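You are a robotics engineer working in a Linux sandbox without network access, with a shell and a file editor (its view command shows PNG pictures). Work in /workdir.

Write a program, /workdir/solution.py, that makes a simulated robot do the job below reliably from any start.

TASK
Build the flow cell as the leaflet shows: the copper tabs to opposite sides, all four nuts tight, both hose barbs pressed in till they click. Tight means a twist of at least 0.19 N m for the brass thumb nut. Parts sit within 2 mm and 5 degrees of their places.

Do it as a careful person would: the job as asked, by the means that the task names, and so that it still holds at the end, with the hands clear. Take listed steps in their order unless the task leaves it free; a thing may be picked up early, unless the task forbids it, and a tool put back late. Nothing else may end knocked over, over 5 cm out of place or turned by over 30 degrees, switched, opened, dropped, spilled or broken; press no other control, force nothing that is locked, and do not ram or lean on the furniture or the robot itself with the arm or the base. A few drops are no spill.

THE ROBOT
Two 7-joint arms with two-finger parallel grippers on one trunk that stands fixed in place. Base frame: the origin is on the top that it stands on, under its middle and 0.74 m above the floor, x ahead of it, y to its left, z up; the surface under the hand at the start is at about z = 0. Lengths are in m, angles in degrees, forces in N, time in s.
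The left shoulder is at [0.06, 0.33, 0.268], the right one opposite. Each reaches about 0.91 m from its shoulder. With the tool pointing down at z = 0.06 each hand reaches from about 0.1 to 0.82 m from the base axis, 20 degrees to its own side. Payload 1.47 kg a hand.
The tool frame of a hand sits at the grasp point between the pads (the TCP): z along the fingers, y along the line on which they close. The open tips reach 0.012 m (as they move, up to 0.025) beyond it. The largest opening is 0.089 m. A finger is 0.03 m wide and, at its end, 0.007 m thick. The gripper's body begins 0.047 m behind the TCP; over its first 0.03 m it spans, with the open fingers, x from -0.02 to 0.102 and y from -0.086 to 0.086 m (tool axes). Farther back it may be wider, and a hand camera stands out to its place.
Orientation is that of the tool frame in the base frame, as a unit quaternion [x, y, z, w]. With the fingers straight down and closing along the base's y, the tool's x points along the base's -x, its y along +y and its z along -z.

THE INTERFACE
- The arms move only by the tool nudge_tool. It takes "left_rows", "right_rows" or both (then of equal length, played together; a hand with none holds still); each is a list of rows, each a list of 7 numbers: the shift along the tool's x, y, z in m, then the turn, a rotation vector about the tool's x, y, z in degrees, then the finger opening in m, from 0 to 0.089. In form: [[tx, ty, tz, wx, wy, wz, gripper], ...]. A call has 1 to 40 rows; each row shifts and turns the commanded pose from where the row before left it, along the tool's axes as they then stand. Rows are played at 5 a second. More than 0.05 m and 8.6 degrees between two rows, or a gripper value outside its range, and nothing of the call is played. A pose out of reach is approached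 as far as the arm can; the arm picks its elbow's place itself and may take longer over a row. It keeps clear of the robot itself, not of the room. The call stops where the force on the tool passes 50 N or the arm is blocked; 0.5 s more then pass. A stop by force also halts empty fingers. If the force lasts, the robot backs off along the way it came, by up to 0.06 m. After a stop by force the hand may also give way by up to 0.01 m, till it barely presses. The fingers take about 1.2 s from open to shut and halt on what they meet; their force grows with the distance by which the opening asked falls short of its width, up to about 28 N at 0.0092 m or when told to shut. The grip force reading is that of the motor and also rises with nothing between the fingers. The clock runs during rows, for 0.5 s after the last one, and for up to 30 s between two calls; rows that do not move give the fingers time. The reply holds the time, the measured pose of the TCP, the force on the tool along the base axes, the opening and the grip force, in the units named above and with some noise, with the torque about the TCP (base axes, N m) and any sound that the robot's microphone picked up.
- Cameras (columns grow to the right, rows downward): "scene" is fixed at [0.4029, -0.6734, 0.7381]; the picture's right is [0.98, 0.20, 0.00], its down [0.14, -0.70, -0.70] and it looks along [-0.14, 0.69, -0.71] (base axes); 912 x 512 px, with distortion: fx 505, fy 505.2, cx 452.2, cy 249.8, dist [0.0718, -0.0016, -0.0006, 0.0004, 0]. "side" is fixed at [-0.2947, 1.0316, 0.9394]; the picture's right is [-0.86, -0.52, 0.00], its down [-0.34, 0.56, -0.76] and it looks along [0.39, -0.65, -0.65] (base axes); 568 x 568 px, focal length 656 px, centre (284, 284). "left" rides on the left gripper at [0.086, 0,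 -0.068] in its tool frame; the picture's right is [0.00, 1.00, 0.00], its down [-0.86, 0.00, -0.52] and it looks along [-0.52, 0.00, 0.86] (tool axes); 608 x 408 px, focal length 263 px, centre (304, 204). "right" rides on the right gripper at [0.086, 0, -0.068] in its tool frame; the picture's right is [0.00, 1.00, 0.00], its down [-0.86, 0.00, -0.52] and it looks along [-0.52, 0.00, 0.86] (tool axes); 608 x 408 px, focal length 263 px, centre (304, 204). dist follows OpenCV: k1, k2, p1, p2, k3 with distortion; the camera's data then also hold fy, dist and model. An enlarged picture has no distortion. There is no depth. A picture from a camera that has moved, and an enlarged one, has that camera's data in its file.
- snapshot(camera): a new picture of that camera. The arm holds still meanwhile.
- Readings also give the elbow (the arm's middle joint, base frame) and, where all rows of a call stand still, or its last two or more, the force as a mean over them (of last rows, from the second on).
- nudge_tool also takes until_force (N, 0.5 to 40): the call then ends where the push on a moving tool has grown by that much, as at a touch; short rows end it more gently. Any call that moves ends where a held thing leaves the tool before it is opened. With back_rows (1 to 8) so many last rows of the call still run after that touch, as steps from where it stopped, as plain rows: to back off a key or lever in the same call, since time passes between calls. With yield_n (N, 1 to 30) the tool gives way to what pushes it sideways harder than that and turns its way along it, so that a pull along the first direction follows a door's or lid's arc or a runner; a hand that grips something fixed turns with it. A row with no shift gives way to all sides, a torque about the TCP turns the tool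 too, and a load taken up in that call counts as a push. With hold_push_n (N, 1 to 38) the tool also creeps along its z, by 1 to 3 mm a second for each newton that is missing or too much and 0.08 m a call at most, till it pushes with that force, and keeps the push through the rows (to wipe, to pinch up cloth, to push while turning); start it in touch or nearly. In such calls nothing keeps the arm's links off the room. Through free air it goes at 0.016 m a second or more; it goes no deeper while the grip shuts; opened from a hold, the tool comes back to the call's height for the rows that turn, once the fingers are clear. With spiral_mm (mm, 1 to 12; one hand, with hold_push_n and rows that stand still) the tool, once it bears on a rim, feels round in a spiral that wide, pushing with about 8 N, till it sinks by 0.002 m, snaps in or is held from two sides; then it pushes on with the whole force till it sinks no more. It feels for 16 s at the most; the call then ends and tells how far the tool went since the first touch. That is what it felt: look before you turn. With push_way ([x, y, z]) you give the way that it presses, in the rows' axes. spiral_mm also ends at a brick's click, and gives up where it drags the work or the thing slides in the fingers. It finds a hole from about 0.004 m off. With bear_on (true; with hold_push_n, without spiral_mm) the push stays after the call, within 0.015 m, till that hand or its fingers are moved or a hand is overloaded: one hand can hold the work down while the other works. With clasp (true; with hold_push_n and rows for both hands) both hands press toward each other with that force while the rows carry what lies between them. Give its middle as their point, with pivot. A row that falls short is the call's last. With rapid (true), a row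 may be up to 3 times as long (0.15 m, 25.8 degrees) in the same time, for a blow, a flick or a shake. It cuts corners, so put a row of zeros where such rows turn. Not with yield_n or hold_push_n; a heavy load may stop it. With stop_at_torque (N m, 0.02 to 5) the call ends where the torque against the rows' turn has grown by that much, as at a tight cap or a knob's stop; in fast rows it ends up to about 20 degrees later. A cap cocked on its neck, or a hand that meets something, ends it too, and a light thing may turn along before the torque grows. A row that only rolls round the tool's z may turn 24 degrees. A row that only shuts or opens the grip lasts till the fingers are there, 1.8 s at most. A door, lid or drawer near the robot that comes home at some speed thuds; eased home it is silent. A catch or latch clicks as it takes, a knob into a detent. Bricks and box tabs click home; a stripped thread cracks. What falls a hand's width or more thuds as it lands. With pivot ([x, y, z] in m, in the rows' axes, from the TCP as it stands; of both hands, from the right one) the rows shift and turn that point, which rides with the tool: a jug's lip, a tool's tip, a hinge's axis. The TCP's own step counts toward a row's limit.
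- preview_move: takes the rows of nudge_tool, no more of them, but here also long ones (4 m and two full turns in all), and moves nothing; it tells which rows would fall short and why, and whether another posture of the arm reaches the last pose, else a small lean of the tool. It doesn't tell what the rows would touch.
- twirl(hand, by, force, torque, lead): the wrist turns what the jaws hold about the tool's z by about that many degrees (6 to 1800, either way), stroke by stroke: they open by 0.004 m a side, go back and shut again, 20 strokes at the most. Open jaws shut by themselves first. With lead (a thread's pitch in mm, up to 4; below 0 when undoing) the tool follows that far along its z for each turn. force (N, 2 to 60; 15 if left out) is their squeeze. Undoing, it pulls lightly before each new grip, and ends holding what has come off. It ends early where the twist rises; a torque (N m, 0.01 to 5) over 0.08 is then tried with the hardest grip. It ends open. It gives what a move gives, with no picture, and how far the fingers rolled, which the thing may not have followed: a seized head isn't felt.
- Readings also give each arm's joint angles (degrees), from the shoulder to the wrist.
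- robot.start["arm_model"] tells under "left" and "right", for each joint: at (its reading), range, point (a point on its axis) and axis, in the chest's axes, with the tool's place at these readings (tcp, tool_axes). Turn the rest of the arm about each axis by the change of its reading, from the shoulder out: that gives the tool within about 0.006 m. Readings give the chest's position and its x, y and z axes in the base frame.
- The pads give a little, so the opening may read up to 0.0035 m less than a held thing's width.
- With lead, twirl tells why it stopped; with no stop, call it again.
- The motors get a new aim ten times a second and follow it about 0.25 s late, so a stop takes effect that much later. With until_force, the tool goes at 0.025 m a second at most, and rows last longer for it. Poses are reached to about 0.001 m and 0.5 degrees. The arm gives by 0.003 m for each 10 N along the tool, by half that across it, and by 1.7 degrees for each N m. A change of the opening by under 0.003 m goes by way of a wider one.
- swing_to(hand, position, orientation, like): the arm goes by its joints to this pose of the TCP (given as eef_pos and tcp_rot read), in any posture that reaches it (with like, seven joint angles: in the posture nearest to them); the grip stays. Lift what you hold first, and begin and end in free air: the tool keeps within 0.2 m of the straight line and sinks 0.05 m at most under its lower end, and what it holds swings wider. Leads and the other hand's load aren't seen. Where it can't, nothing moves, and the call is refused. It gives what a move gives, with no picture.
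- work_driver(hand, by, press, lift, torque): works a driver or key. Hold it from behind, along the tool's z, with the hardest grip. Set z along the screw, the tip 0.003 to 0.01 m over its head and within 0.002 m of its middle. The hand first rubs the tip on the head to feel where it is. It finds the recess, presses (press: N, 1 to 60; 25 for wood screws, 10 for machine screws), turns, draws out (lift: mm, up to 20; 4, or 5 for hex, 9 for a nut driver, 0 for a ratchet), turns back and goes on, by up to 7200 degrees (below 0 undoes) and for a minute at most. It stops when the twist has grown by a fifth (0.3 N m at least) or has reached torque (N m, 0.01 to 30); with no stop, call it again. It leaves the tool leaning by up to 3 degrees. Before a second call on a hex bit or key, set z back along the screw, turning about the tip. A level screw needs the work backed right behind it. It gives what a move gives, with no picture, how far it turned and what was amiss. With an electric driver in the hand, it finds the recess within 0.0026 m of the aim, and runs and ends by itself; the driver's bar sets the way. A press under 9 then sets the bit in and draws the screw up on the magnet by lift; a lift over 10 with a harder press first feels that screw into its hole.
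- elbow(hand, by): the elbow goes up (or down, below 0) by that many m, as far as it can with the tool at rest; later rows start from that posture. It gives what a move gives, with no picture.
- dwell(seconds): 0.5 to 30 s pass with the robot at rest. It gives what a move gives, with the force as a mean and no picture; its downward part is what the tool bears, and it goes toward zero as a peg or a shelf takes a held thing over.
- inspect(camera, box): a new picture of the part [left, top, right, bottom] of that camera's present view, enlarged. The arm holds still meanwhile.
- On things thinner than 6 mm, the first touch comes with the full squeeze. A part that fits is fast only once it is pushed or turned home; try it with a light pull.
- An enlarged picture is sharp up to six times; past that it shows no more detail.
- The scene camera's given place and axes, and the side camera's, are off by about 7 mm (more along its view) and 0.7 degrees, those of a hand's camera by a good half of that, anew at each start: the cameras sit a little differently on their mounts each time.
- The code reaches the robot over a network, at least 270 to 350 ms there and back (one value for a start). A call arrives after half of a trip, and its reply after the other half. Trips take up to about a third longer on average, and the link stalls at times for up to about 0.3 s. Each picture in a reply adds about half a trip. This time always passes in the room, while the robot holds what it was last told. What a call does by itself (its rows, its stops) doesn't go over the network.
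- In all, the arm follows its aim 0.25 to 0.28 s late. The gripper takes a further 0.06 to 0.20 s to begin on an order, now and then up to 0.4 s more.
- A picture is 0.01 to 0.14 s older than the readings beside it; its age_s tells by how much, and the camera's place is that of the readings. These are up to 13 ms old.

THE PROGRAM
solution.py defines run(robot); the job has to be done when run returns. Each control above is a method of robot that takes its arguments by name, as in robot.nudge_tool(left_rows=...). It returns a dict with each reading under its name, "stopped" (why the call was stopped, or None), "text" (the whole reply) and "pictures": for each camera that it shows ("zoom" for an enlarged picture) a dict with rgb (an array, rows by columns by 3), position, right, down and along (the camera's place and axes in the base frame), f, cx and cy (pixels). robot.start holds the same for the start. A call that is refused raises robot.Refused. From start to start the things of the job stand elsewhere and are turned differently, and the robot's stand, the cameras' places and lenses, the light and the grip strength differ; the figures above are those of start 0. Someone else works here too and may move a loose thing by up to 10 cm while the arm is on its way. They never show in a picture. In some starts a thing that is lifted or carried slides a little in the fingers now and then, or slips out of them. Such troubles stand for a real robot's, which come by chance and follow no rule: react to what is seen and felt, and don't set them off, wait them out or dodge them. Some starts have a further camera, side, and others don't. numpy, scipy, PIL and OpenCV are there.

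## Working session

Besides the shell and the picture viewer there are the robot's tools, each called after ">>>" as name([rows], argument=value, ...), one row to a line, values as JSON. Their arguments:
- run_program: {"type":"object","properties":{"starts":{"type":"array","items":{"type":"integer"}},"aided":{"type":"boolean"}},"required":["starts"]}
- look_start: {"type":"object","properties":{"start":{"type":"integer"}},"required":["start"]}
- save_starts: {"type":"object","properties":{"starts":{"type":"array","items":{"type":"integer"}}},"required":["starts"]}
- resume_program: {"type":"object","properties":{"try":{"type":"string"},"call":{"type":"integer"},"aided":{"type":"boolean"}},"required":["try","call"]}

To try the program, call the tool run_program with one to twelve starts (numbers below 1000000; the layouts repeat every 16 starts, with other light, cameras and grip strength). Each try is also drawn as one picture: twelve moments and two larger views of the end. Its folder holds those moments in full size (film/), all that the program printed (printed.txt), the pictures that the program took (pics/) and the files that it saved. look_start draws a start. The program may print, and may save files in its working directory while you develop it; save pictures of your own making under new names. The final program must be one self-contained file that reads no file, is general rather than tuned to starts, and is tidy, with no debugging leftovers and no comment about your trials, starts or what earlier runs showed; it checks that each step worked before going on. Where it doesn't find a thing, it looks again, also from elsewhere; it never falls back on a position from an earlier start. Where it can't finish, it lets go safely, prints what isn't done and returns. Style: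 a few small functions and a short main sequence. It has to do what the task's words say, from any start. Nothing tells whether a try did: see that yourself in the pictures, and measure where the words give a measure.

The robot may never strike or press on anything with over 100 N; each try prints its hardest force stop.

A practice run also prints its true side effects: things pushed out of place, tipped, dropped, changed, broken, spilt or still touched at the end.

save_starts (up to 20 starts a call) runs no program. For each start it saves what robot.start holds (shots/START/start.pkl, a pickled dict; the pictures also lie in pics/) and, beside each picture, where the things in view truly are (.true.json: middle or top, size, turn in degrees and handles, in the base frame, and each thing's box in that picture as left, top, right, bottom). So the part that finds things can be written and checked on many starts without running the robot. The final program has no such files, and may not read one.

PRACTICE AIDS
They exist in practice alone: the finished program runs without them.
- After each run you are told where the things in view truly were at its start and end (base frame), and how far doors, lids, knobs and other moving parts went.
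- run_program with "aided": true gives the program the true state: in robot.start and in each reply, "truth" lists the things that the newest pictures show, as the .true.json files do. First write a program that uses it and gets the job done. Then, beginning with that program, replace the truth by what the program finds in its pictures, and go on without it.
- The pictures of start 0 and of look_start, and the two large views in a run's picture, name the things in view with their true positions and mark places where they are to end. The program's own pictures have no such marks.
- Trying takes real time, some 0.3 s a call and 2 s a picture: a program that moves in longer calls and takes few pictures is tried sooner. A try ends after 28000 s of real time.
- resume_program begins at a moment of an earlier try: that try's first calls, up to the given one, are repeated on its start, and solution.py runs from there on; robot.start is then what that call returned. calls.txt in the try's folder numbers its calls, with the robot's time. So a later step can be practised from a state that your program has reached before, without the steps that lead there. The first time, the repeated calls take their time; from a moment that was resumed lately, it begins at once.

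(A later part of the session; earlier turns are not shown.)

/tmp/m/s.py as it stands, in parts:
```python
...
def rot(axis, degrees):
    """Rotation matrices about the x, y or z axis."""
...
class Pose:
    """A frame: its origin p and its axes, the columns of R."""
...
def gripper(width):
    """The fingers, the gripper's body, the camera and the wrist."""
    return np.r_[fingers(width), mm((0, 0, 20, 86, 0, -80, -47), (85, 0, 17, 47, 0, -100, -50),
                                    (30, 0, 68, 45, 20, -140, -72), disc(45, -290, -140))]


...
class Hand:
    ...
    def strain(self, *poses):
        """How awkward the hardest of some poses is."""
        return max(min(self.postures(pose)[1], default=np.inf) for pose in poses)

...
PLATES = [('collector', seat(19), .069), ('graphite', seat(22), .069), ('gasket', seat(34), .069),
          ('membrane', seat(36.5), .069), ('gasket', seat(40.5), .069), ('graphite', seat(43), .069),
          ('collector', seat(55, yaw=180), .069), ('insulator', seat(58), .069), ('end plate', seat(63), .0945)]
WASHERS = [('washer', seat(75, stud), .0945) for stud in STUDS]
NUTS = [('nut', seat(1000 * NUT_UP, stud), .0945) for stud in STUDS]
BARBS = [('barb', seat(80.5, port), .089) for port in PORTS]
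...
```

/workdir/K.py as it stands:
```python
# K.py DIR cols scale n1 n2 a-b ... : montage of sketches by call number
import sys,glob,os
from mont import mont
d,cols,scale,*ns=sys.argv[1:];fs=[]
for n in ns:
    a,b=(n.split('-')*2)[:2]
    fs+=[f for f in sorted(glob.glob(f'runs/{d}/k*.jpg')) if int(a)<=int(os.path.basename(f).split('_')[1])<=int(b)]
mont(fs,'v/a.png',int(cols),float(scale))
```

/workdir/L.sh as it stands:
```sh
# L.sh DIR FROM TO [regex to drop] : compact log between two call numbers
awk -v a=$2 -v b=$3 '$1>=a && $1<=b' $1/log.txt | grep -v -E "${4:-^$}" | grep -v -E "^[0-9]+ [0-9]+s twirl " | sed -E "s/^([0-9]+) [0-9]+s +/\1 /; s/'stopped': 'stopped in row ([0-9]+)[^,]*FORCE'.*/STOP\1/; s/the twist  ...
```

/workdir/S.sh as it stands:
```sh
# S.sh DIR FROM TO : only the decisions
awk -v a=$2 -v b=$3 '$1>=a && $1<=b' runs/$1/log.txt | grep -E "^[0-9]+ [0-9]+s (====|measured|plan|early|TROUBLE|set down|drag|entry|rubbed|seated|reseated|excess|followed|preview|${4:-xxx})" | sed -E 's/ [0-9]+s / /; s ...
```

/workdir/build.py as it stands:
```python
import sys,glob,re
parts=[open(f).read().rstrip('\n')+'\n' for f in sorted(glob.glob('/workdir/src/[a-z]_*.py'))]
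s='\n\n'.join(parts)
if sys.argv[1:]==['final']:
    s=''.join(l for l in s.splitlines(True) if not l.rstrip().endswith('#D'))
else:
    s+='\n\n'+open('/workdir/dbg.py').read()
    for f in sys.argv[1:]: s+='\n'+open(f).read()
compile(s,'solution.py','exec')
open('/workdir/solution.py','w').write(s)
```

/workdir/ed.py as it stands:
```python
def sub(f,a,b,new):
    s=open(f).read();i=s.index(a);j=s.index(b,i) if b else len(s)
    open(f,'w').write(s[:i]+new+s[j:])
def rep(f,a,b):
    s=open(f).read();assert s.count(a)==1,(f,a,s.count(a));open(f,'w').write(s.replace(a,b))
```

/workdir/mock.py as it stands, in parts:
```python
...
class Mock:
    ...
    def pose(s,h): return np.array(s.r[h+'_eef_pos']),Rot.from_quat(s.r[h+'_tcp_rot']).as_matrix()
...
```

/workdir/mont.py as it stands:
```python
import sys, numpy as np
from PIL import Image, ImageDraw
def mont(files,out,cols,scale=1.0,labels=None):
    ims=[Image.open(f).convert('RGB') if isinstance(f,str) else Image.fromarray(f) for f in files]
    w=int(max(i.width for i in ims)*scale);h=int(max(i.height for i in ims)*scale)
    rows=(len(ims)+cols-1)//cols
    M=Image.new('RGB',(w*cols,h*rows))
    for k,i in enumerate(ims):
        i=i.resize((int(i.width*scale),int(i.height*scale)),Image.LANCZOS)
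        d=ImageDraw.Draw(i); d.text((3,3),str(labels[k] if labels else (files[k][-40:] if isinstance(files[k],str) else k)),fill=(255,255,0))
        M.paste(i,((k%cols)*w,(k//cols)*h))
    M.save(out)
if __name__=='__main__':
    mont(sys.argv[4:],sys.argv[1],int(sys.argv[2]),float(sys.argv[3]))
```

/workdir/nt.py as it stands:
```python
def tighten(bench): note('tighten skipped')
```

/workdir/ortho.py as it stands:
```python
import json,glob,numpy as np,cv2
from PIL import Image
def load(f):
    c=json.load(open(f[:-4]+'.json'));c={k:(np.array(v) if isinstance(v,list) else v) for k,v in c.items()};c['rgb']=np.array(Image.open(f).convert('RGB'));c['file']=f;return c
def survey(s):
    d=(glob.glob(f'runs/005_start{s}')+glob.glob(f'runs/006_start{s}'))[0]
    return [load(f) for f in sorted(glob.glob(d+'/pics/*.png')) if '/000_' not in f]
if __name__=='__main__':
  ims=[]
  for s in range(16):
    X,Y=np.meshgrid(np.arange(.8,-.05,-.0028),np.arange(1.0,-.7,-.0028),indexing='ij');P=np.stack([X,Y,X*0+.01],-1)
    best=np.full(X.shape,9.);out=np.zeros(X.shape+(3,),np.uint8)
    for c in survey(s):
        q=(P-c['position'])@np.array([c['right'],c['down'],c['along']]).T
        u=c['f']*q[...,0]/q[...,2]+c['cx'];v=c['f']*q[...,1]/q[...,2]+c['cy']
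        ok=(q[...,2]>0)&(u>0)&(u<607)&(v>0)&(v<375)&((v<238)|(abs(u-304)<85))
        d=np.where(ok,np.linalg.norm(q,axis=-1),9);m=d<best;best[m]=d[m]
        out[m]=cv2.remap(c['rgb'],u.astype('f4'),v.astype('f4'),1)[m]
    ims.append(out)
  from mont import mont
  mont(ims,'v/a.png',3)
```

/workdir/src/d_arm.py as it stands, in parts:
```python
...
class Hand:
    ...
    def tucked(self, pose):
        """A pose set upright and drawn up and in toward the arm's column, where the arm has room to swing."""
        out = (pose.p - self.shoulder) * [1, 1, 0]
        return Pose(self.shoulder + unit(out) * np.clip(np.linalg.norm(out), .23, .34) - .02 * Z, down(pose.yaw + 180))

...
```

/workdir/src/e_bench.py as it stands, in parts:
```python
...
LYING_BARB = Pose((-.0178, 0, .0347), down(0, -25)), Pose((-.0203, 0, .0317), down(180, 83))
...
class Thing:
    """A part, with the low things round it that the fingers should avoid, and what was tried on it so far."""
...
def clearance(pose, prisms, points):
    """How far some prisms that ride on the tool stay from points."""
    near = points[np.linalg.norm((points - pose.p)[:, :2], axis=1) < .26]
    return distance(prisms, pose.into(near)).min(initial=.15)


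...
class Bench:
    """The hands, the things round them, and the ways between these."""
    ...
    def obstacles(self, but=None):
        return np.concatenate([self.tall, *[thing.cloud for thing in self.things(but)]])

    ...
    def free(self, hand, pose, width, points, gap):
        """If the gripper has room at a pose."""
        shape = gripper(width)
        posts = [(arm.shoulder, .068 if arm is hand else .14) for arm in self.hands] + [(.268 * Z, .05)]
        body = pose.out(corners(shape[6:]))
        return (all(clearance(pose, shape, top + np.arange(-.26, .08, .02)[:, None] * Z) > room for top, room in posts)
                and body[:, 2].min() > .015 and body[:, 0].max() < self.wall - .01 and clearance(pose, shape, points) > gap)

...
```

```bash
cd /workdir && python3 - <<'EOF'
from ed import *
rep('src/d_arm.py',"np.clip(np.linalg.norm(out), .23, .34) - .02 * Z","np.clip(np.linalg.norm(out), .23, .34) + .06 * Z")
EOF
for s in 33 37; do echo; echo "#### $s"; W=150 sh S.sh 027_start$s 0 3000 | grep -v -E "excess|followed" | grep -A150 "==== barb" | head -110; done
```

```text
#### 33
1424 ==== barb (157 130 0 y0 t0)
1432 measured [[(158 130 1 y-75 t0) 0.788 barb]]
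1432 plan right 0.000 (0 0 36 y30 t0) 0.014 True (158 130 36 y-45 t0)
1438 early -0.633
1443 TROUBLE TEST drop
1448 ==== barb (209 182 35 y-36 t0)
1456 measured [[(198 180 2 y-36 t37) 0.541 barb]]
1461 measured [[(192 165 7 y-124 t89) 0.751 barb]]
1461 plan right 8.331 (-22 10 17 y-90 t90) 0.035 False (194 185 29 y-34 t0)
1466 early 0.515
1467 TROUBLE it has to be gripped anew
1470 set down inf (142 60 34 y-90 t50)
1470 set down inf (169 32 34 y60 t50)
1470 set down inf (160 70 34 y-150 t50)
1470 set down 2.926 (174 54 33 y150 t30)
1477 ==== barb (167 64 4 y-120 t60)
1487 measured [[(158 57 -1 y-71 t35) 0.527 barb]]
1491 measured [[(165 60 7 y-122 t89) 0.778 barb]]
1491 plan left 4.171 (-21 -0 26 y0 t67) 0.014 False (151 38 28 y-122 t22)
1496 early 0.101
1497 TROUBLE it has to be gripped anew
1500 set down 2.898 (330 -94 31 y-60 t50)
1506 ==== barb (335 -103 1 y-60 t17)
1518 measured [[(345 -123 -1 y-106 t26) 0.356 barb]]
1522 measured [[(342 -113 6 y119 t89) 0.816 barb]]
1522 plan left 1 (-20 0 31 y-0 t83) 0.014 True (357 -141 26 y-60 t7)
1527 early 0.156
1528 TROUBLE it has to be gripped anew
1531 set down 2.457 (335 -101 38 y-60 t50)
1538 ==== barb (335 -101 -0 y-59 t32)
1548 measured [[(338 -118 -0 y-51 t16) 0.384 barb]]
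1552 measured [[(331 -104 7 y118 t89) 0.788 barb]]
1552 plan right 1 (-20 0 31 y-0 t83) 0.014 True (346 -132 27 y-61 t7)
1557 early -0.940
1558 TROUBLE it has to be gripped anew
1561 set down 2.635 (348 -110 37 y180 t50)
1567 ==== barb (353 -109 1 y-179 t33)
1577 measured [[(344 -112 6 y174 t88) 0.717 barb]]
1577 plan left 1 (-17 0 34 y180 t25) 0.014 True (310 -109 25 y-6 t63)
1578 preview left hand(row 8: the arm would meet the robot's body; short by 0.006 m and 9 degrees; another posture of the arm reaches the last pose)
1588 early -0.553
1598 entry (18 0 87 y120 t0)
1599 rubbed (17 -0 85 y119 t0)
1600 seated (18 0 80 y119 t0) True
1604 ==== barb (242 172 0 y0 t0)
1614 measured [[(242 173 1 y-18 t0) 0.764 barb]]
1614 plan right 0.000 (0 0 36 y-120 t0) 0.014 True (242 173 37 y-138 t0)
1615 preview right hand(row 2: the arm would meet the robot's body; short by 0.058 m and 7 degrees; another posture of the arm reaches the last pose)
1623 early 1.764
1629 TROUBLE TEST drop
1643 ==== barb (290 234 35 y-151 t0)
1652 measured [[(346 218 33 y-123 t29) 0.525 barb]]
1656 measured [[(287 227 102 y-92 t0) 0.755 barb]]
1656 plan right 0.000 (0 0 36 y45 t0) 0.014 True (287 227 138 y-47 t0)
1662 early -0.287
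1672 entry (-17 0 84 y-139 t0)
1673 seated (-17 1 80 y-139 t0) True

#### 37
1148 ==== barb (640 -82 0 y0 t0)
1156 measured [[(639 -81 0 y47 t0) 0.809 barb]]
1156 plan right 1 (-17 0 34 y180 t25) 0.014 True (627 -94 35 y-132 t25)
1162 early 0.069
1167 TROUBLE TEST drop
1172 ==== barb (485 42 35 y48 t0)
1180 measured [[(490 34 3 y-163 t7) 0.467 barb]]
1184 measured [[(501 27 18 y-23 t89) 0.767 barb]]
1184 plan left 4.513 (-25 -0 15 y0 t68) 0.014 False (487 34 43 y156 t22)
1192 early -0.547
1193 TROUBLE it has to be gripped anew
1196 set down 2.060 (320 -34 27 y90 t50)
1204 ==== barb (319 -16 5 y89 t18)
1215 measured [[(321 12 -2 y-82 t9) 0.321 barb]]
1219 measured [[(319 -1 6 y89 t89) 0.778 barb]]
1219 plan right 5.373 (-22 -0 6 y0 t89) 0.014 False (319 5 29 y89 t0)
1224 early -0.026
1225 TROUBLE it has to be gripped anew
1228 set down 1.766 (344 -10 27 y180 t50)
1235 ==== barb (334 -10 8 y-179 t39)
1246 measured [[(311 -18 -1 y4 t16) 0.335 barb]]
1250 measured [[(299 -72 7 y25 t88) 0.801 barb]]
1250 plan left 1 (-20 0 31 y-0 t83) 0.014 True (269 -86 26 y-154 t8)
1255 early 0.833
1256 TROUBLE it has to be gripped anew
1259 set down 1.829 (260 -19 39 y90 t50)
1265 ==== barb (260 -22 1 y90 t32)
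1275 measured [[(239 13 2 y-23 t41) 0.455 barb]]
1279 measured [[(242 -12 7 y84 t89) 0.791 barb]]
1279 plan left 5.049 (-22 -0 17 y0 t89) 0.014 False (243 4 29 y84 t0)
1284 early 0.048
1285 TROUBLE it has to be gripped anew
1288 set down 1.698 (235 1 28 y150 t50)
1294 ==== barb (231 2 2 y149 t39)
1310 measured [[(225 13 -0 y-134 t28) 0.464 barb]]
1314 measured [[(228 7 6 y153 t89) 0.830 barb]]
1314 plan right 1 (-17 0 34 y180 t25) 0.014 True (197 22 24 y-26 t64)
1315 preview right hand(row 5: the arm would meet the robot's body; short by 0.018 m and 18 degrees; another posture of the arm reaches the last pose)
1324 early 0.514
1328 preview right hand(row 2: the arm would meet the robot's body; short by 0.003 m and 4 degrees; another posture of the arm reaches the last pose)
1340 entry (17 0 83 y-39 t0)
1344 seated (19 -0 82 y-40 t0) False
1347 TROUBLE it has not clicked
1353 ==== barb (310 198 80 y50 t0)
1358 preview right hand(row 8: the arm would meet the other arm; short by 0.002 m and 4 degrees; another posture of the arm reaches the last pose)
1367 measured [[(310 199 81 y-128 t0) 0.821 barb]]
1367 plan right 0.000 (0 0 36 y-90 t0) 0.014 True (310 199 117 y141 t0)
1373 early 1.272
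1376 seated (18 0 80 y142 t0) True
1380 ==== barb (-55 82 0 y0 t0)
1381 preview right hand(row 2: the arm would meet the other arm; short by 0.075 m and 2 degrees; another posture of the arm reaches the last pose)
1384 preview right hand(row 3: the arm would meet the robot's body; short by 0.03 m and 1 degrees; another posture of the arm reaches the last pose)
1389 preview right hand(row 2: the arm would meet the robot's body; short by 0.035 m and 2 degrees; another posture of the arm reaches the last pose)
1390 preview right hand(row 2: the arm would meet the robot's body; short by 0.055 m and 16 degrees; another posture of the arm reaches the last pose)
1393 preview right hand(row 2: the arm would meet the robot's body; short by 0.055 m and 16 degrees; another posture of the arm reaches the last pose)
1396 preview right hand(row 2: the arm would meet the robot's body; short by 0.055 m and 16 degrees; another posture of the arm reaches the last pose)
1397 preview right hand(row 2: the arm would meet the robot's body; short by 0.033 m and 3 degrees; another posture of the arm reaches the last pose)
1400 preview right hand(row 2: the arm would meet the robot's body; short by 0.033 m and 3 degrees; another posture of the arm reaches the last pose)
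1403 preview right hand(row 2: the arm would meet the robot's body; short by 0.033 m and 3 degrees; another posture of the arm reaches the last pose)
1404 preview right hand(row 2: the arm would meet the robot's body; short by 0.037 m and 4 degrees; another posture of the arm reaches the last pose)
1408 preview right hand(row 2: the arm would meet the robot's body; short by 0.059 m and 5 degrees; another posture of the arm reaches the last pose)
1411 preview right hand(row 2: the arm would meet the robot's body; short by 0.059 m and 5 degrees; another posture of the arm reaches the last pose)
1412 preview right hand(row 2: the arm would meet the robot's body; short by 0.04 m and 12 degrees; no clear posture reaches the last pose from here; 
1413 preview right hand(row 3: the arm would meet the robot's body; short by 0.026 m and 26 degrees; another posture of the arm reaches the last pose)
1423 preview left hand(row 7: joint 2, 7 at its end (1 is at the shoulder); short by 0.183 m and 18 degrees; another posture of the arm reaches the la
1431 measured [[(-81 -86 18 y177 t28) 0.313 barb]]
1435 measured [[(79 -8 102 y40 t84) 0.298 barb]]
1436 preview left hand(row 3: the arm would meet the robot's body; short by 0.068 m and 23 degrees; another posture of the arm reaches the last pose)
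1439 preview left hand(row 2: the arm would meet the robot's body; short by 0.021 m and 8 degrees; another posture of the arm reaches the last pose)
1442 preview left hand(row 2: the arm would meet the robot's body; short by 0.011 m and 4 degrees; another posture of the arm reaches the last pose)
1444 preview left hand(row 2: the arm would meet the robot's body; short by 0.023 m and 16 degrees; another posture of the arm reaches the last pose)
1447 preview left hand(row 2: the arm would meet the robot's body; short by 0.023 m and 16 degrees; another posture of the arm reaches the last pose)
1450 preview left hand(row 2: the arm would meet the robot's body; short by 0.023 m and 16 degrees; another posture of the arm reaches the last pose)
1452 preview left hand(row 1: the arm would meet the robot's body; short by 0.007 m and 0 degrees; another posture of the arm reaches the last pose)
1455 preview left hand(row 1: the arm would meet the robot's body; short by 0.007 m and 0 degrees; another posture of the arm reaches the last pose)
1458 preview left hand(row 1: the arm would meet the robot's body; short by 0.007 m and 0 degrees; another posture of the arm reaches the last pose)
1460 preview left hand(row 3: the arm would meet the robot's body; short by 0.028 m and 11 degrees; no clear posture reaches the last pose from here; 
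1460 TROUBLE it is not where it seemed to be
1462 preview left hand(row 2: the arm would meet the robot's body; short by 0.03 m and 3 degrees; another posture of the arm reaches the last pose)
1465 preview left hand(row 2: the arm would meet the robot's body; short by 0.03 m and 3 degrees; another posture of the arm reaches the last pose)
1468 preview left hand(row 2: the arm would meet the robot's body; short by 0.03 m and 3 degrees; another posture of the arm reaches the last pose)
1470 preview left hand(row 2: the arm would meet the robot's body; short by 0.068 m and 7 degrees; another posture of the arm reaches the last pose)
1473 preview left hand(row 2: the arm would meet the robot's body; short by 0.068 m and 7 degrees; another posture of the arm reaches the last pose)
1476 preview left hand(row 2: the arm would meet the robot's body; short by 0.068 m and 7 degrees; another posture of the arm reaches the last pose)
1478 preview left hand(row 2: the arm would meet the robot's body; short by 0.149 m and 11 degrees; another posture of the arm reaches the last pose)
1481 preview left hand(row 2: the arm would meet the robot's body; short by 0.149 m and 11 degrees; another posture of the arm reaches the last pose)
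1484 preview left hand(row 2: the arm would meet the robot's body; short by 0.149 m and 11 degrees; another posture of the arm reaches the last pose)
1486 preview left hand(row 2: the arm would meet the robot's body; short by 0.145 m and 9 degrees; another posture of the arm reaches the last pose)
1523 ==== barb (605 282 13 y0 t0)
1529 TROUBLE it is not where it seemed to be
1574 ==== barb (310 -32 0 y0 t0)
1582 measured [[(315 -21 -8 y-170 t0) 0.226 barb]]
1586 measured [[(328 -23 7 y173 t89) 0.799 barb]]
1586 plan right 1 (-17 0 34 y180 t25) 0.014 True (293 -19 25 y-6 t64)
1587 preview right hand(row 5: the arm would meet the robot's body; short by 0.019 m and 13 degrees; another posture of the arm reaches the last pose)
1592 preview right hand(row 4: the arm would meet the robot's body; short by 0.039 m and 13 degrees; another posture of the arm reaches the last pose)
1597 preview right hand(row 4: the arm would meet the robot's body; short by 0.029 m and 10 degrees; another posture of the arm reaches the last pose)
1597 plan left 1 (-17 0 34 y180 t25) 0.014 True (293 -19 25 y-6 t64)
1600 preview left hand(row 6: the arm would meet the robot's body; short by 0.053 m and 7 degrees; another posture of the arm reaches the last pose)
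1604 preview left hand(row 4: the arm would meet the robot's body; short by 0.03 m and 10 degrees; another posture of the arm reaches the last pose)
1609 preview left hand(row 4: the arm would meet the robot's body; short by 0.081 m and 27 degrees; another posture of the arm reaches the last pose)
1609 plan left 1 (-20 0 31 y-0 t83) 0.014 True (296 -19 27 y173 t6)
1618 early -0.610
1619 TROUBLE it has to be gripped anew
1622 set down 1.757 (227 5 38 y150 t50)
1628 ==== barb (231 3 1 y150 t33)
1638 measured [[(224 14 4 y-132 t30) 0.430 barb]]
1642 measured [[(226 12 6 y-23 t89) 0.772 barb]]
1642 plan right 1 (-17 0 34 y180 t25) 0.014 True (194 26 24 y-23 t65)
1643 preview right hand(row 5: the arm would meet the robot's body; short by 0.02 m and 19 degrees; another posture of the arm reaches the last pose)
```

```bash
cd /workdir && python3 build.py nt.py && cat > t21.py <<'EOF'
from dev import *
from mock import Mock
import sys
for bp in ((.31,.28),(.26,-.02),(.31,.08),(.31,.48)):
    b=Bench(Mock(0));b.able=b.hands;b.busy=b.hands[0];b.base=Thing('base',Pose([*bp,0],rot('z',90)));b.wall=.72
    for k,s,_ in PLATES+WASHERS+NUTS: b.built.append(Thing(k,b.base.pose@(s+(-.006*Z if k=='nut' else 0*Z))))
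    tgt=b.base.pose@BARBS[0][1];pts=b.obstacles();pts=pts[pts[:,2]>tgt.p[2]+.004]
    for g in LYING_BARB[1:]:
        for h in b.hands:
            tools=[tgt@Pose(R=rot('z',s))@g for s in range(0,360,20)]
            print(bp,h.name,'strain',' '.join('%4.1f'%min(h.strain(t,t+.07*Z),9.9) for t in tools))
            print(bp,h.name,'room  ',' '.join('%4d'%b.free(h,t,.02,pts[:0],0) for t in tools))
        print('clear            ',' '.join('%4.1f'%(1e3*clearance(t+.002*Z,gripper(.02),pts)) for t in tools), tools[0].R[2], tools[0].p)
EOF
python3 t21.py
```

```text
Traceback (most recent call last):
  File "/workdir/t21.py", line 6, in <module>
    for k,s,_ in PLATES+WASHERS+NUTS: b.built.append(Thing(k,b.base.pose@(s+(-.006*Z if k=='nut' else 0*Z))))
                 ^^^^^^
NameError: name 'PLATES' is not defined
```

```bash
cd /workdir && cat dev.py | head -20; sed -i 's/^import sys$/import sys;exec(open("src\/g_main.py").read())/' t21.py && python3 t21.py
```

```text
import glob,json,os
for _f in sorted(glob.glob('/workdir/src/[a-f]_*.py')): exec(compile(open(_f).read(),_f,'exec'))
from ortho import load
from mont import mont
np.set_printoptions(precision=2,suppress=True,linewidth=200)
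def draw(view,things,covers=(),scale=1,crop=None):
    im=cv2.resize(view.rgb,None,fx=scale,fy=scale,interpolation=cv2.INTER_CUBIC)
    for kind,pose in things:
        e=visible_edges(kind,pose,view,covers)
        for u,v in (view.project(pose.out(e[0]))+.5)*scale: im[int(v),int(u)]=(0,255,0)
    if crop: h,w=im.shape[:2]; im=im[h//2-crop:h//2+crop,w//2-crop:w//2+crop]
    return im
def show(p): return '%s yaw %.2f tilt %.2f'%(p.p*1000,p.yaw,p.tilt)
import pickle
def views_of(s):
    d=glob.glob(f'/workdir/runs/02[01]_start{s}/survey.pkl')[0];lens={'left':Lens(),'right':Lens()};out=[]
    for name,yaw,y,rgb,p,R,f,c,hp,hR,w in pickle.load(open(d,'rb')):
        v=View(dict(right=R[:,0],down=R[:,1],along=R[:,2],position=p,f=f,cx=c[0]+.5,cy=c[1]+.5,rgb=rgb),lens[name],[(Pose(hp,hR),fingers(w))])
        v.name,v.yaw,v.y=name,yaw,y;out.append(v)
    return out
(0.31, 0.28) left strain  0.8  0.7  0.7  0.7  0.9  0.7  0.7  0.7  0.7  0.9  1.9  9.9  9.9  9.9  9.9  9.9  1.9  0.9
(0.31, 0.28) left room      1    1    1    1    1    1    1    1    1    1    1    1    0    0    0    1    1    1
(0.31, 0.28) right strain  1.0  1.6  1.4  2.2  9.9  9.9  9.9  9.9  9.9  9.9  9.9  9.9  9.9  1.5  1.4  1.4  0.9  0.6
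(0.31, 0.28) right room      1    1    1    1    1    1    1    1    1    1    0    0    0    0    0    0    0    1
clear              4.5  4.5  4.5  4.5  3.9  4.1  5.0  5.4  4.0  3.9  3.9  5.5  5.0  4.2  3.9  4.5  4.5  4.6 [ 0.99  0.   -0.12] [0.31 0.28 0.11]
(0.26, -0.02) left strain  1.2  9.9  9.9  1.3  0.9  0.9  0.9  1.1  1.6  9.9  9.9  9.9  9.9  1.7  1.1  0.9  0.9  0.9
(0.26, -0.02) left room      1    1    1    1    1    1    1    1    1    1    1    1    1    0    0    1    1    1
(0.26, -0.02) right strain  9.9  1.6  1.1  0.9  0.9  0.9  1.2  3.2  2.8  1.1  0.9  0.9  0.9  1.1  1.8  9.9  9.9  9.9
(0.26, -0.02) right room      1    1    1    1    1    1    1    1    1    1    1    1    1    0    0    1    1    1
clear              4.5  4.5  4.5  4.5  3.9  4.1  5.0  5.4  4.0  3.9  3.9  5.5  5.0  4.2  3.9  4.5  4.5  4.6 [ 0.99  0.   -0.12] [ 0.26 -0.02  0.11]
(0.31, 0.08) left strain  0.8  0.8  1.0  0.9  0.8  0.8  0.8  0.9  1.1  1.7  9.9  9.9  9.9  9.9  1.8  1.0  0.9  0.8
(0.31, 0.08) left room      1    1    1    1    1    1    1    1    1    1    1    1    1    1    1    1    1    1
(0.31, 0.08) right strain  1.3  1.3  1.2  1.1  1.2  9.9  9.9  9.9  9.9  9.9  9.9  1.2  1.1  1.2  1.5  1.3  3.9  3.7
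(0.31, 0.08) right room      1    1    1    1    1    1    1    1    1    1    1    1    1    1    1    1    1    1
clear              4.5  4.5  4.5  4.5  3.9  4.1  5.0  5.4  4.0  3.9  3.9  5.5  5.0  4.2  3.9  4.5  4.5  4.6 [ 0.99  0.   -0.12] [0.31 0.08 0.11]
(0.31, 0.48) left strain  1.8  0.9  0.8  0.8  0.7  0.7  0.9  0.8  0.7  0.7  0.8  0.9  1.5  2.7  9.9  9.9  9.9  9.9
(0.31, 0.48) left room      1    1    1    1    1    1    1    1    1    1    1    1    1    1    1    1    1    1
(0.31, 0.48) right strain  2.4  2.7  9.9  9.9  9.9  9.9  9.9  9.9  9.9  9.9  9.9  9.9  9.9  9.9  9.9  9.9  2.4  1.6
(0.31, 0.48) right room      1    1    1    1    1    1    1    1    1    1    1    1    1    1    1    1    1    1
clear              4.5  4.5  4.5  4.5  3.9  4.1  5.0  5.4  4.0  3.9  3.9  5.5  5.0  4.2  3.9  4.5  4.5  4.6 [ 0.99  0.   -0.12] [0.31 0.48 0.11]
```

```bash
cd /workdir && grep -E "listed barb" runs/027_start37/log.txt runs/026_start37/log.txt runs/025_start21/log.txt | cut -c1-120; W=150 sh S.sh 027_start44 0 3000 | grep -v -E "excess|followed|preview" | grep -A150 "==== barb" | head -70
```

```text
runs/027_start37/log.txt:79 146s listed barb (302.5 -40.0 0.0 y0.0 t0.0) 1.131
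runs/027_start37/log.txt:79 146s listed barb (640.0 -82.5 0.0 y0.0 t0.0) 0.761
runs/027_start37/log.txt:155 296s listed barb (302.5 -37.5 0.0 y0.0 t0.0) 1.120
runs/027_start37/log.txt:155 296s listed barb (640.0 -82.5 0.0 y0.0 t0.0) 0.688
runs/027_start37/log.txt:797 1520s listed barb (640.0 -82.5 0.0 y0.0 t0.0) 0.707
runs/027_start37/log.txt:797 1520s listed barb (-55.0 82.5 0.0 y0.0 t0.0) 0.331
runs/027_start37/log.txt:1523 2924s listed barb (605.0 282.5 13.0 y0.0 t0.0) 0.597
runs/027_start37/log.txt:1574 3013s listed barb (310.0 -32.5 0.0 y0.0 t0.0) 0.250
runs/026_start37/log.txt:79 147s listed barb (302.5 -40.0 0.0 y0.0 t0.0) 1.114
runs/026_start37/log.txt:79 147s listed barb (640.0 -80.0 0.0 y0.0 t0.0) 0.775
runs/026_start37/log.txt:157 310s listed barb (302.5 -37.5 0.0 y0.0 t0.0) 1.145
runs/026_start37/log.txt:157 310s listed barb (640.0 -80.0 0.0 y0.0 t0.0) 0.703
runs/025_start21/log.txt:79 140s listed barb (302.5 -40.0 0.0 y0.0 t0.0) 1.107
runs/025_start21/log.txt:79 140s listed barb (640.0 -85.0 0.0 y0.0 t0.0) 0.765
runs/025_start21/log.txt:156 293s listed barb (302.5 -42.5 0.0 y0.0 t0.0) 1.066
runs/025_start21/log.txt:156 293s listed barb (640.0 -82.5 0.0 y0.0 t0.0) 0.683
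957 ==== barb (235 -360 0 y0 t0)
967 measured [[(235 -360 -0 y-161 t0) 0.762 barb]]
967 plan right 1.500 (-0 -3 39 y-90 t15) 0.014 True (234 -356 38 y108 t15)
973 early -0.182
978 TROUBLE TEST drop
989 ==== barb (287 -111 35 y164 t0)
999 measured [[(356 -197 3 y72 t37) 0.572 barb]]
1003 measured [[(361 -196 5 y170 t88) 0.708 barb]]
1003 plan left 1 (-17 0 34 y180 t25) 0.014 True (327 -190 24 y-10 t63)
1008 early 1.375
1018 TROUBLE the left hand finds no way
1025 ==== barb (315 -163 35 y170 t0)
1086 TROUBLE it is not where it seemed to be
1158 TROUBLE the hands get nowhere to look round
1211 ==== barb (552 -377 0 y0 t0)
1219 measured [[(552 -379 0 y1 t0) 0.746 barb]]
1219 plan right 0.000 (0 0 36 y60 t0) 0.014 True (552 -379 36 y61 t0)
1225 early -0.203
1230 TROUBLE TEST drop
1235 ==== barb (483 -273 35 y32 t0)
1243 measured [[(482 -280 0 y96 t17) 0.440 barb]]
1247 measured [[(485 -292 7 y83 t89) 0.678 barb]]
1247 plan right 8.331 (-22 -10 17 y-90 t90) 0.035 False (498 -277 29 y-7 t0)
1252 early 0.362
1253 TROUBLE it has to be gripped anew
1256 set down inf (422 -81 34 y-90 t50)
1256 set down inf (460 -69 34 y60 t50)
1256 set down inf (421 -60 34 y-150 t50)
1256 set down 1.862 (436 -54 33 y150 t30)
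1263 ==== barb (448 -55 4 y-120 t60)
1273 measured [[(442 -65 -1 y-78 t0) 0.441 barb]]
1277 measured [[(446 -59 7 y60 t89) 0.732 barb]]
1277 plan left 5.395 (-22 -0 6 y180 t89) 0.014 False (442 -65 29 y-120 t0)
1282 early 0.616
1283 TROUBLE it has to be gripped anew
1286 set down 1.905 (440 35 27 y-90 t50)
1293 ==== barb (440 23 8 y-89 t40)
1302 measured [[(438 1 -0 y-119 t9) 0.326 barb]]
1306 measured [[(442 15 6 y90 t90) 0.686 barb]]
1306 plan right 1 (-17 0 34 y180 t25) 0.014 True (442 -19 24 y90 t65)
1313 early -0.869
1324 entry (17 -1 90 y140 t0)
1325 rubbed (17 1 83 y139 t0)
1329 seated (18 -0 82 y140 t0) False
1332 TROUBLE it has not clicked
1338 ==== barb (308 -2 80 y-130 t0)
1352 measured [[(310 -1 80 y-88 t0) 0.744 barb]]
1352 plan left 0.000 (0 0 36 y165 t0) 0.014 True (310 -1 116 y76 t0)
1358 early 0.043
1360 seated (18 0 79 y-179 t0) True
1364 ==== barb (-55 75 13 y0 t0)
1374 measured [[(70 -33 11 y-9 t17) 0.294 barb]]
1411 measured [[(-70 -26 123 y6 t39) 0.366 barb]]
1443 TROUBLE it is not where it seemed to be
1493 ==== barb (-55 -67 0 y0 t0)
1551 measured [[(-185 -6 18 y-116 t40) 0.421 barb]]
1555 measured [[(-90 -34 86 y96 t29) 0.497 barb]]
1562 measured [[(-93 -27 81 y95 t19) 0.396 barb]]
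1562 plan right 0.000 (0 0 36 y60 t0) 0.014 True (-92 -17 117 y159 t29)
1563 plan right 0.000 (0 0 36 y105 t0) 0.014 True (-92 -17 117 y-160 t29)
1571 plan left 0.000 (0 0 36 y45 t0) 0.014 True (-92 -17 117 y145 t29)
1579 plan left 0.000 (0 0 36 y105 t0) 0.014 True (-92 -17 117 y-160 t29)
1588 plan left 0.000 (0 0 36 y75 t0) 0.014 True (-92 -17 117 y173 t29)
1589 plan right 1.500 (-2 -1 39 y30 t15) 0.014 True (-90 -17 121 y135 t42)
1600 TROUBLE no hand gets at it where it lies
1600 ==== barb (-90 -34 86 y96 t29)
1619 measured [[(-133 -178 70 y25 t12) 0.155 barb]]
1637 measured [[(-83 24 117 y-44 t10) 0.387 barb]]
1642 measured [[(-103 18 107 y-154 t83) 0.386 barb]]
1642 TROUBLE it is not where it seemed to be
```

```bash
cd /workdir && F=runs/027_start37/film; ls $F; python3 mont.py v/a.png 2 1.3 $F/00_*.png $F/08_*.png $F/09_*.png $F/10_*.png
```

```text
00_0s.png
01_56s.png
02_177s.png
03_279s.png
04_461s.png
05_874s.png
06_1086s.png
07_1484s.png
08_1834s.png
09_2263s.png
10_3093s.png
11_3281s.png
```

View /workdir/v/a.png

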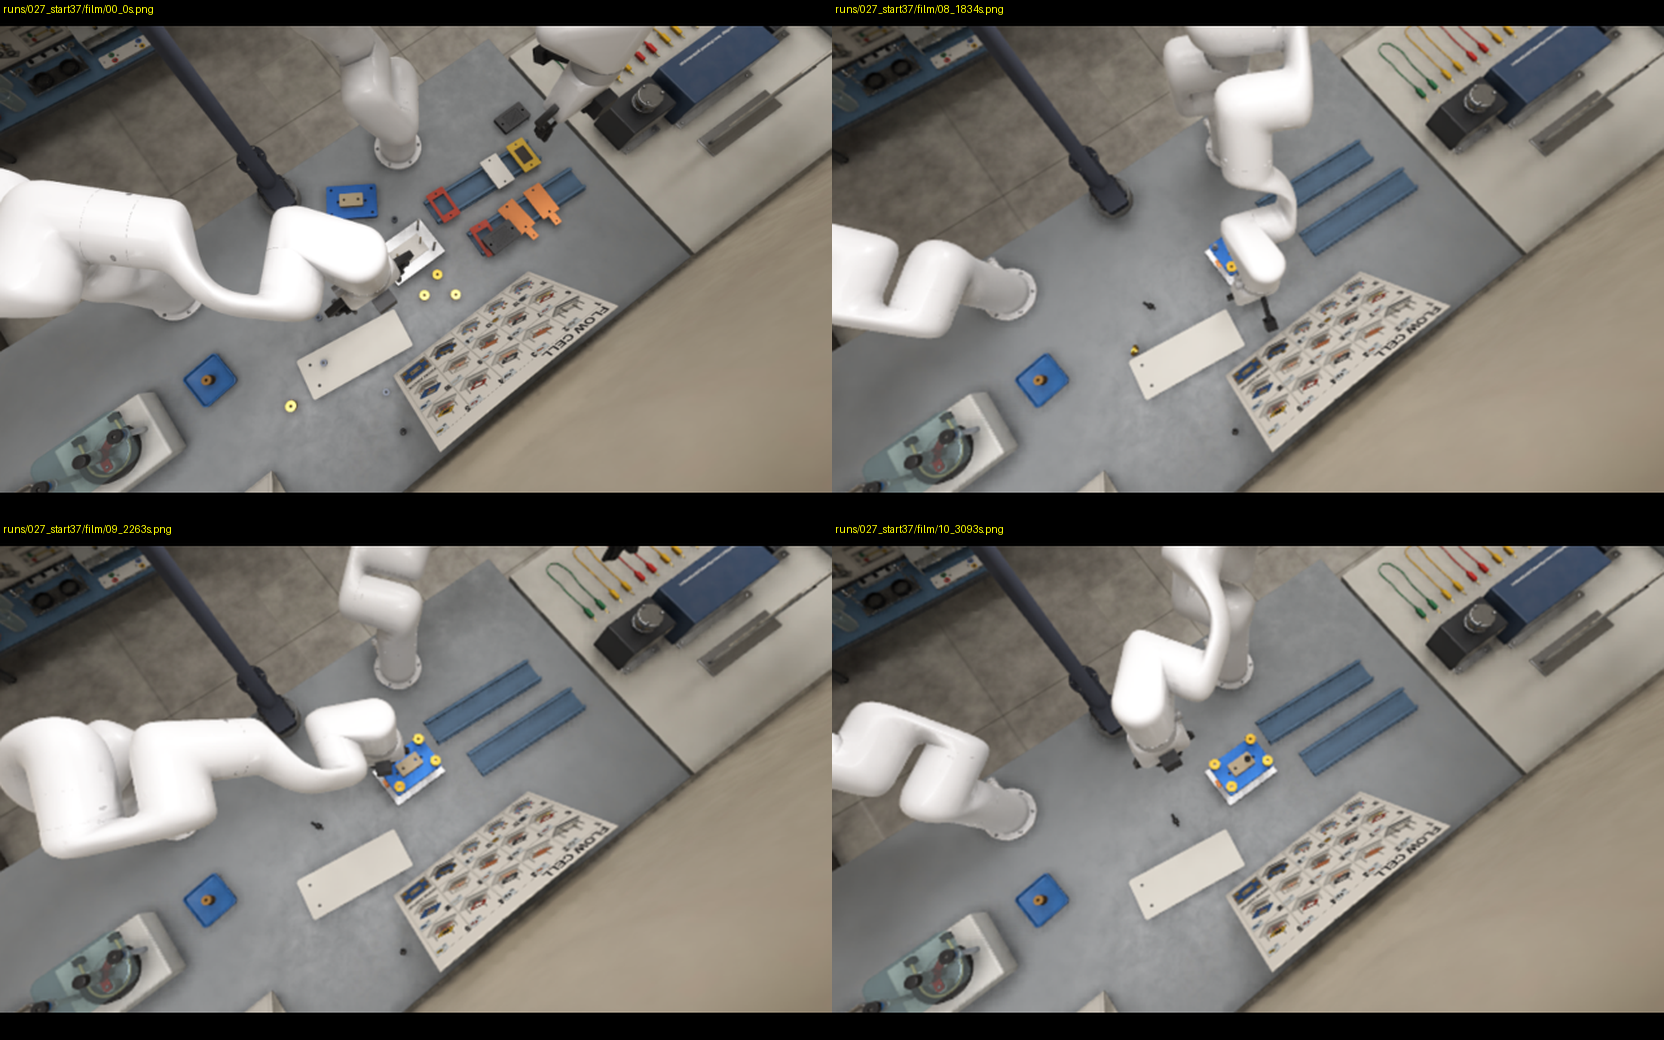

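```bash
cd /workdir && W=230 sh L.sh runs/027_start44 1003 1040 | head -70; echo ...; W=230 sh L.sh runs/027_start44 1150 1172 | head -40
```

```text
1003 measured [[(361.1 -196.2 5.7 y170.0 t88.5) 0.708 barb]]
1003 plan left 1 (-17.8 0.0 34.7 y180.0 t25.0) 0.014 True (327.4 -190.3 24.4 y-10.0 t63.5)
1005 l nudge 29 (260.6 -178.4 58.7 y-9.8 t63.2) F [ 0.2 -0.1 -0.3] w23.8/0 J [78 62 23 94 85 -79 -31] 
1006 hover (361.6 -196.4 6.4 y170.1 t88.4) 0.688
1007 l nudge 19 {uf4} (323.0 -189.8 27.4 y-9.8 t63.2) F [ 0. -0.4 -0.8] w23.8/0 J [75 67 19 87 81 -74 -33] 
1008 l nudge 7 {uf4} (326.1 -190.7 25.1 y-9.9 t63.7) F [-0.2 0.7 0.3] w23.8/0 J [75 68 18 86 80 -74 -33] 
1008 early 1.375
1009 l nudge 2 (326.1 -190.7 25.1 y-9.9 t63.7) F [ 0.3 -0.3 0.1] w23.8/0 
1010 l nudge 2 (326.0 -191.0 24.6 y-9.9 t63.7) F [-0.2 -2.3 2.1] w14.6/29 
1011 l nudge 3 (326.3 -190.5 35.0 y-9.9 t63.7) F [ 1.5 -0.3 0. ] w14.6/27 
1012 l nudge 2 (299.4 -185.9 48.6 y-10.0 t63.6) F [0.9 0.7 0.5] w14.6/27 
1013 l elbow 0 {'by': 0.2} (299.7 -185.8 48.7 y-10.0 t63.6) F [-0.3 0. -1. ] w14.6/28 {'left hand out of reach, approached as far as the arm can': 'row 1'} 
1014 preview left hand(row 2: the arm would meet the other arm; short by 0.01 m and 6.0 degrees; another posture of the arm reaches the last pose)
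1015 l nudge 15 (287.0 -158.5 102.9 y-9.9 t55.8) F [-0.7 -0.6 0.2] w14.6/28 J [76 47 20 103 93 -68 -37] {'left hand out of reach, approached as far as the arm can': 'row 4 (row 4: the arm would meet the other arm; short by 0.036 m
1016 preview left hand(row 1: the arm would meet the other arm; short by 0.003 m and 0.0 degrees; another posture of the arm reaches the last pose)
1017 l nudge 13 (287.0 -158.7 102.6 y-10.0 t55.9) F [ 0.9 0.1 -0.1] w14.6/28 J [76 47 20 103 93 -68 -37] {'left hand out of reach, approached as far as the arm can': 'row 1 (row 1: the arm would meet the other arm; short by 0.024 
1018 preview left hand(row 1: the arm would meet the other arm; short by 0.003 m and 0.0 degrees; another posture of the arm reaches the last pose)
1018 TROUBLE putting in the barb the left hand finds no way
1019 l nudge 2 (287.0 -158.7 102.6 y-10.0 t55.9) F [-0.9 0.6 -1.1] w14.6/28 
1020 l nudge 3 (287.0 -158.7 102.6 y-10.0 t55.9) F [-0.4 0.8 -0.1] w14.6/28 {'left hand out of reach, approached as far as the arm can': 'row 1 (row 1: the arm would meet the other arm; short by 0.005 m and 0.0 degrees)'} 
1021 l nudge 2 (287.0 -158.7 102.6 y-10.0 t55.9) F [-0.4 0. 0.2] w14.6/28 
1022 l nudge 21 {uf4} (283.6 -158.0 27.8 y-10.0 t55.9) F [1.5 0.5 1.1] w14.6/28 J [78 57 17 101 88 -68 -28] {STOP21
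1023 l nudge 2 (283.6 -158.0 27.7 y-10.0 t55.9) F [-0.7 0.2 0.7] w21.9/0 
1024 l nudge 4 (271.4 -156.5 35.9 y-9.9 t55.9) F [-0.5 -0.6 0.5] w21.9/0 
1025 l nudge 2 (271.0 -156.3 75.0 y-10.0 t55.9) F [ 0.6 -0.4 -0.1] w21.9/0 
1025 ==== barb (315.7 -163.9 35.0 y170.8 t0.0)
1026 l elbow 0 {'by': 0.2} (270.9 -156.4 74.9 y-10.0 t55.9) F [-0.4 -0.5 -0.8] w21.9/0 {'left hand out of reach, approached as far as the arm can': 'row 1'} 
1027 preview left hand(row 2: the arm would meet the other arm; short by 0.018 m and 7.0 degrees; another posture of the arm reaches the last pose)
1028 l nudge 10 (271.4 -156.0 108.6 y-10.1 t56.0) F [-0.1 -0.3 1.1] w88.9/0 J [84 44 12 104 99 -65 -37] {'left hand out of reach, approached as far as the arm can': 'row 1 (row 1: the arm would meet the other arm; short by 0.011 m
1029 preview left hand(row 1: the arm would meet the other arm; short by 0.011 m and 0.0 degrees; another posture of the arm reaches the last pose)
1030 l nudge 11 (271.4 -156.0 108.6 y-10.1 t56.0) F [-0.1 -0.2 0.4] w88.9/0 J [84 44 12 104 99 -65 -37] {'left hand out of reach, approached as far as the arm can': 'row 1 (row 1: the arm would meet the other arm; short by 0.028 m
1031 preview left hand(row 1: the arm would meet the other arm; short by 0.011 m and 0.0 degrees; another posture of the arm reaches the last pose)
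1032 preview left hand(row 1: the arm would meet the other arm; short by 0.015 m and 0.0 degrees; another posture of the arm reaches the last pose)
1033 l nudge 11 (271.4 -156.0 108.6 y-10.1 t56.0) F [0.6 0.8 0.7] w88.9/0 J [84 44 12 104 99 -65 -37] {'left hand out of reach, approached as far as the arm can': 'row 1 (row 1: the arm would meet the other arm; short by 0.029 m a
1034 preview left hand(row 1: the arm would meet the other arm; short by 0.015 m and 0.0 degrees; another posture of the arm reaches the last pose)
1035 l nudge 11 (271.4 -156.0 108.6 y-10.1 t56.0) F [-0.5 0. -0.3] w88.9/0 J [84 44 12 104 99 -65 -37] {'left hand out of reach, approached as far as the arm can': 'row 1 (row 1: the arm would meet the other arm; short by 0.027 m 
1036 preview left hand(row 1: the arm would meet the other arm; short by 0.015 m and 0.0 degrees; another posture of the arm reaches the last pose)
1037 preview left hand(row 1: the arm would meet the other arm; short by 0.015 m and 0.0 degrees; another posture of the arm reaches the last pose)
1038 l nudge 11 (271.4 -156.0 108.6 y-10.1 t56.0) F [-0.1 -0.4 0. ] w88.9/0 J [84 44 12 104 99 -65 -37] {'left hand out of reach, approached as far as the arm can': 'row 1 (row 1: the arm would meet the other arm; short by 0.027 m
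1039 preview left hand(row 1: the arm would meet the other arm; short by 0.015 m and 0.0 degrees; another posture of the arm reaches the last pose)
1040 l nudge 11 (271.4 -156.0 108.6 y-10.1 t56.0) F [1.2 0. 0.5] w88.9/0 J [84 44 12 104 99 -65 -37] {'left hand out of reach, approached as far as the arm can': 'row 1 (row 1: the arm would meet the other arm; short by 0.027 m an
...
1150 l nudge 11 (247.0 -150.3 126.5 y-10.1 t56.0) F [-0.6 -1. -0.1] w88.9/0 J [82 42 17 105 100 -69 -38] {'left hand out of reach, approached as far as the arm can': 'row 1 (row 1: the arm would meet the other arm; short by 0.016 
1151 preview left hand(row 1: the arm would meet the other arm; short by 0.01 m and 0.0 degrees; another posture of the arm reaches the last pose)
1152 l nudge 11 (247.0 -150.3 126.5 y-10.1 t56.0) F [-0.1 0.2 0.1] w88.9/0 J [82 42 17 105 100 -69 -38] {'left hand out of reach, approached as far as the arm can': 'row 1 (row 1: the arm would meet the other arm; short by 0.015 m
1153 preview left hand(row 1: the arm would meet the other arm; short by 0.01 m and 0.0 degrees; another posture of the arm reaches the last pose)
1154 preview left hand(row 1: the arm would meet the other arm; short by 0.01 m and 0.0 degrees; another posture of the arm reaches the last pose)
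1155 l nudge 11 (247.0 -150.3 126.5 y-10.1 t56.0) F [ 0.2 -0.5 0.5] w88.9/0 J [82 42 17 105 100 -69 -38] {'left hand out of reach, approached as far as the arm can': 'row 1 (row 1: the arm would meet the other arm; short by 0.015 
1156 preview left hand(row 1: the arm would meet the other arm; short by 0.01 m and 0.0 degrees; another posture of the arm reaches the last pose)
1157 l nudge 11 (247.0 -150.3 126.5 y-10.1 t56.0) F [ 0.5 -0.7 0.2] w88.9/0 J [82 42 17 105 100 -69 -38] {'left hand out of reach, approached as far as the arm can': 'row 1 (row 1: the arm would meet the other arm; short by 0.015 
1158 preview left hand(row 1: the arm would meet the other arm; short by 0.01 m and 0.0 degrees; another posture of the arm reaches the last pose)
1158 TROUBLE putting in the barb the hands get nowhere to look round
1159 l nudge 5 (221.4 -146.1 143.3 y-10.0 t56.1) F [ 0.6 -0.1 0.1] w88.9/0 J [84 40 19 106 102 -72 -38] 
1160 l nudge 2 (221.4 -146.7 158.6 y-10.1 t55.9) F [-0.1 -0.1 -0.2] w88.9/0 {'left hand out of reach, approached as far as the arm can': 'row 1 (row 1: the arm would meet the other arm; short by 0.015 m and 0.0 degrees)'} 
1161 l nudge 10 (221.7 -146.3 159.7 y-10.1 t55.9) F [0.2 0.5 0. ] w88.9/0 J [83 38 20 105 103 -72 -40] {'left hand out of reach, approached as far as the arm can': 'row 1 (row 1: the arm would meet the other arm; short by 0.012 m 
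1162 l swing 0 (240.3 -80.0 248.9 y-34.6 t38.6) F [0.4 0.3 0.3] w88.9/0 J [18 -37 55 150 16 22 28] 
1163 l swing 0 (258.0 -12.9 247.9 y-59.1 t21.3) F [-0.3 0.2 -0.8] w88.9/0 J [29 -34 29 148 25 43 -18] 
1164 l swing 0 (280.1 71.0 247.6 y-90.1 t0.2) F [ 0.7 -0.8 0.9] w88.9/0 J [61 -27 -10 139 -5 68 -36] 
1166 l nudge 8 (401.2 -68.9 309.8 y-89.9 t9.8) F [ 0.1 0.7 -0.4] w88.9/0 J [59 16 -9 82 -4 90 -39] 
1169 l nudge 9 (400.1 132.1 312.2 y-89.9 t9.8) F [ 0. -0.2 0.2] w88.9/0 J [54 -13 -17 115 -11 83 -50] 
1172 l nudge 8 (399.2 333.2 310.2 y-89.9 t9.7) F [-0.1 -0.8 0.3] w88.9/0 J [43 -32 -29 128 -24 84 -68] 
```

```bash
cd /workdir && ls runs/027_start33/k* | head -24 | xargs -n1 basename | tr '\n' ' '; python3 K.py 027_start33 3 1.0 115-115 119-119 176-176; W=170 sh S.sh 027_start33 550 720 | grep -v -E "excess|followed" | head -70
```

```text
k001_91_graphite.jpg k002_91_graphite.jpg k003_94_hovergraphite.jpg k004_115_graphite.jpg k005_115_graphite.jpg k006_118_hovergraphite.jpg k007_130_graphite.jpg k008_130_graphite.jpg k009_133_hovergraphite.jpg k010_146_graphite.jpg k011_146_graphite.jpg k012_149_hovergraphite.jpg k013_161_graphite.jpg k014_161_graphite.jpg k015_176_graphite.jpg k016_176_graphite.jpg k017_233_collector.jpg k018_233_collector.jpg k019_236_hovercollector.jpg k020_245_cellcollector.jpg k021_247_cellcollector.jpg k022_255_cellcollector.jpg k023_263_graphite.jpg k024_263_graphite.jpg 553 measured [[(282 495 1 y112 t0) 0.949 graphite]]
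553 plan left 0.000 (0 0 26 y180 t0) 0.052 True (282 495 27 y-68 t0)
558 early 7.094
558 TROUBLE the fingers meet something beside it
560 ==== graphite (282 495 1 y112 t0)
568 measured [[(282 496 1 y111 t0) 0.989 graphite]]
568 plan left 0.000 (0 0 26 y-0 t0) 0.052 True (282 496 28 y111 t0)
573 early 6.724
573 TROUBLE the fingers meet something beside it
575 ==== graphite (282 496 1 y111 t0)
583 measured [[(282 495 1 y111 t0) 0.961 graphite]]
583 drag left (283 492 33 y-158 t0) [ 10 -38   0. ]
588 TROUBLE no hand gets at it where it lies
590 ==== graphite (287 476 1 y111 t0)
598 measured [[(275 470 -2 y107 t15) 0.501 graphite]]
602 measured [[(290 475 -0 y108 t0) 1.000 graphite]]
602 plan left 4.380 (-51 0 29 y180 t15) 0.052 False (306 426 28 y-71 t15)
607 early 9.271
607 TROUBLE the fingers meet something beside it
609 ==== graphite (290 475 -0 y108 t0)
617 measured [[(290 475 -0 y108 t0) 0.970 graphite]]
617 plan left 0.000 (0 0 26 y-0 t0) 0.052 True (290 475 25 y108 t0)
622 early 8.711
622 TROUBLE the fingers meet something beside it
624 ==== graphite (290 475 -0 y108 t0)
632 measured [[(290 475 -0 y108 t0) 0.995 graphite]]
632 plan left 1.500 (3 0 29 y180 t15) 0.052 True (288 478 28 y-71 t15)
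637 early 9.175
637 TROUBLE the fingers meet something beside it
639 ==== graphite (290 475 -0 y108 t0)
647 measured [[(289 475 -0 y108 t0) 0.992 graphite]]
647 drag left (291 471 32 y18 t0) [ 10 -38   0. ]
652 TROUBLE it slipped out of the fingers
654 ==== graphite (295 456 -0 y108 t0)
662 measured [[(301 437 -0 y108 t0) 0.984 graphite]]
662 plan left 1.440 (-24 0 26 y-0 t0) 0.052 True (308 414 25 y108 t0)
668 early 0.317
678 entry (0 -0 63 y180 t0)
680 seated (-0 -0 47 y179 t0) False
682 reseated (-0 0 44 y180 t0)
686 ==== collector (335 567 13 y18 t0)
694 measured [[(334 569 13 y18 t0) 0.947 collector]]
694 plan left 0.000 (0 0 20 y-0 t0) 0.052 True (334 569 33 y18 t0)
700 early 0.798
705 TROUBLE it slipped out of the fingers
716 ==== collector (313 285 35 y-87 t0)
```

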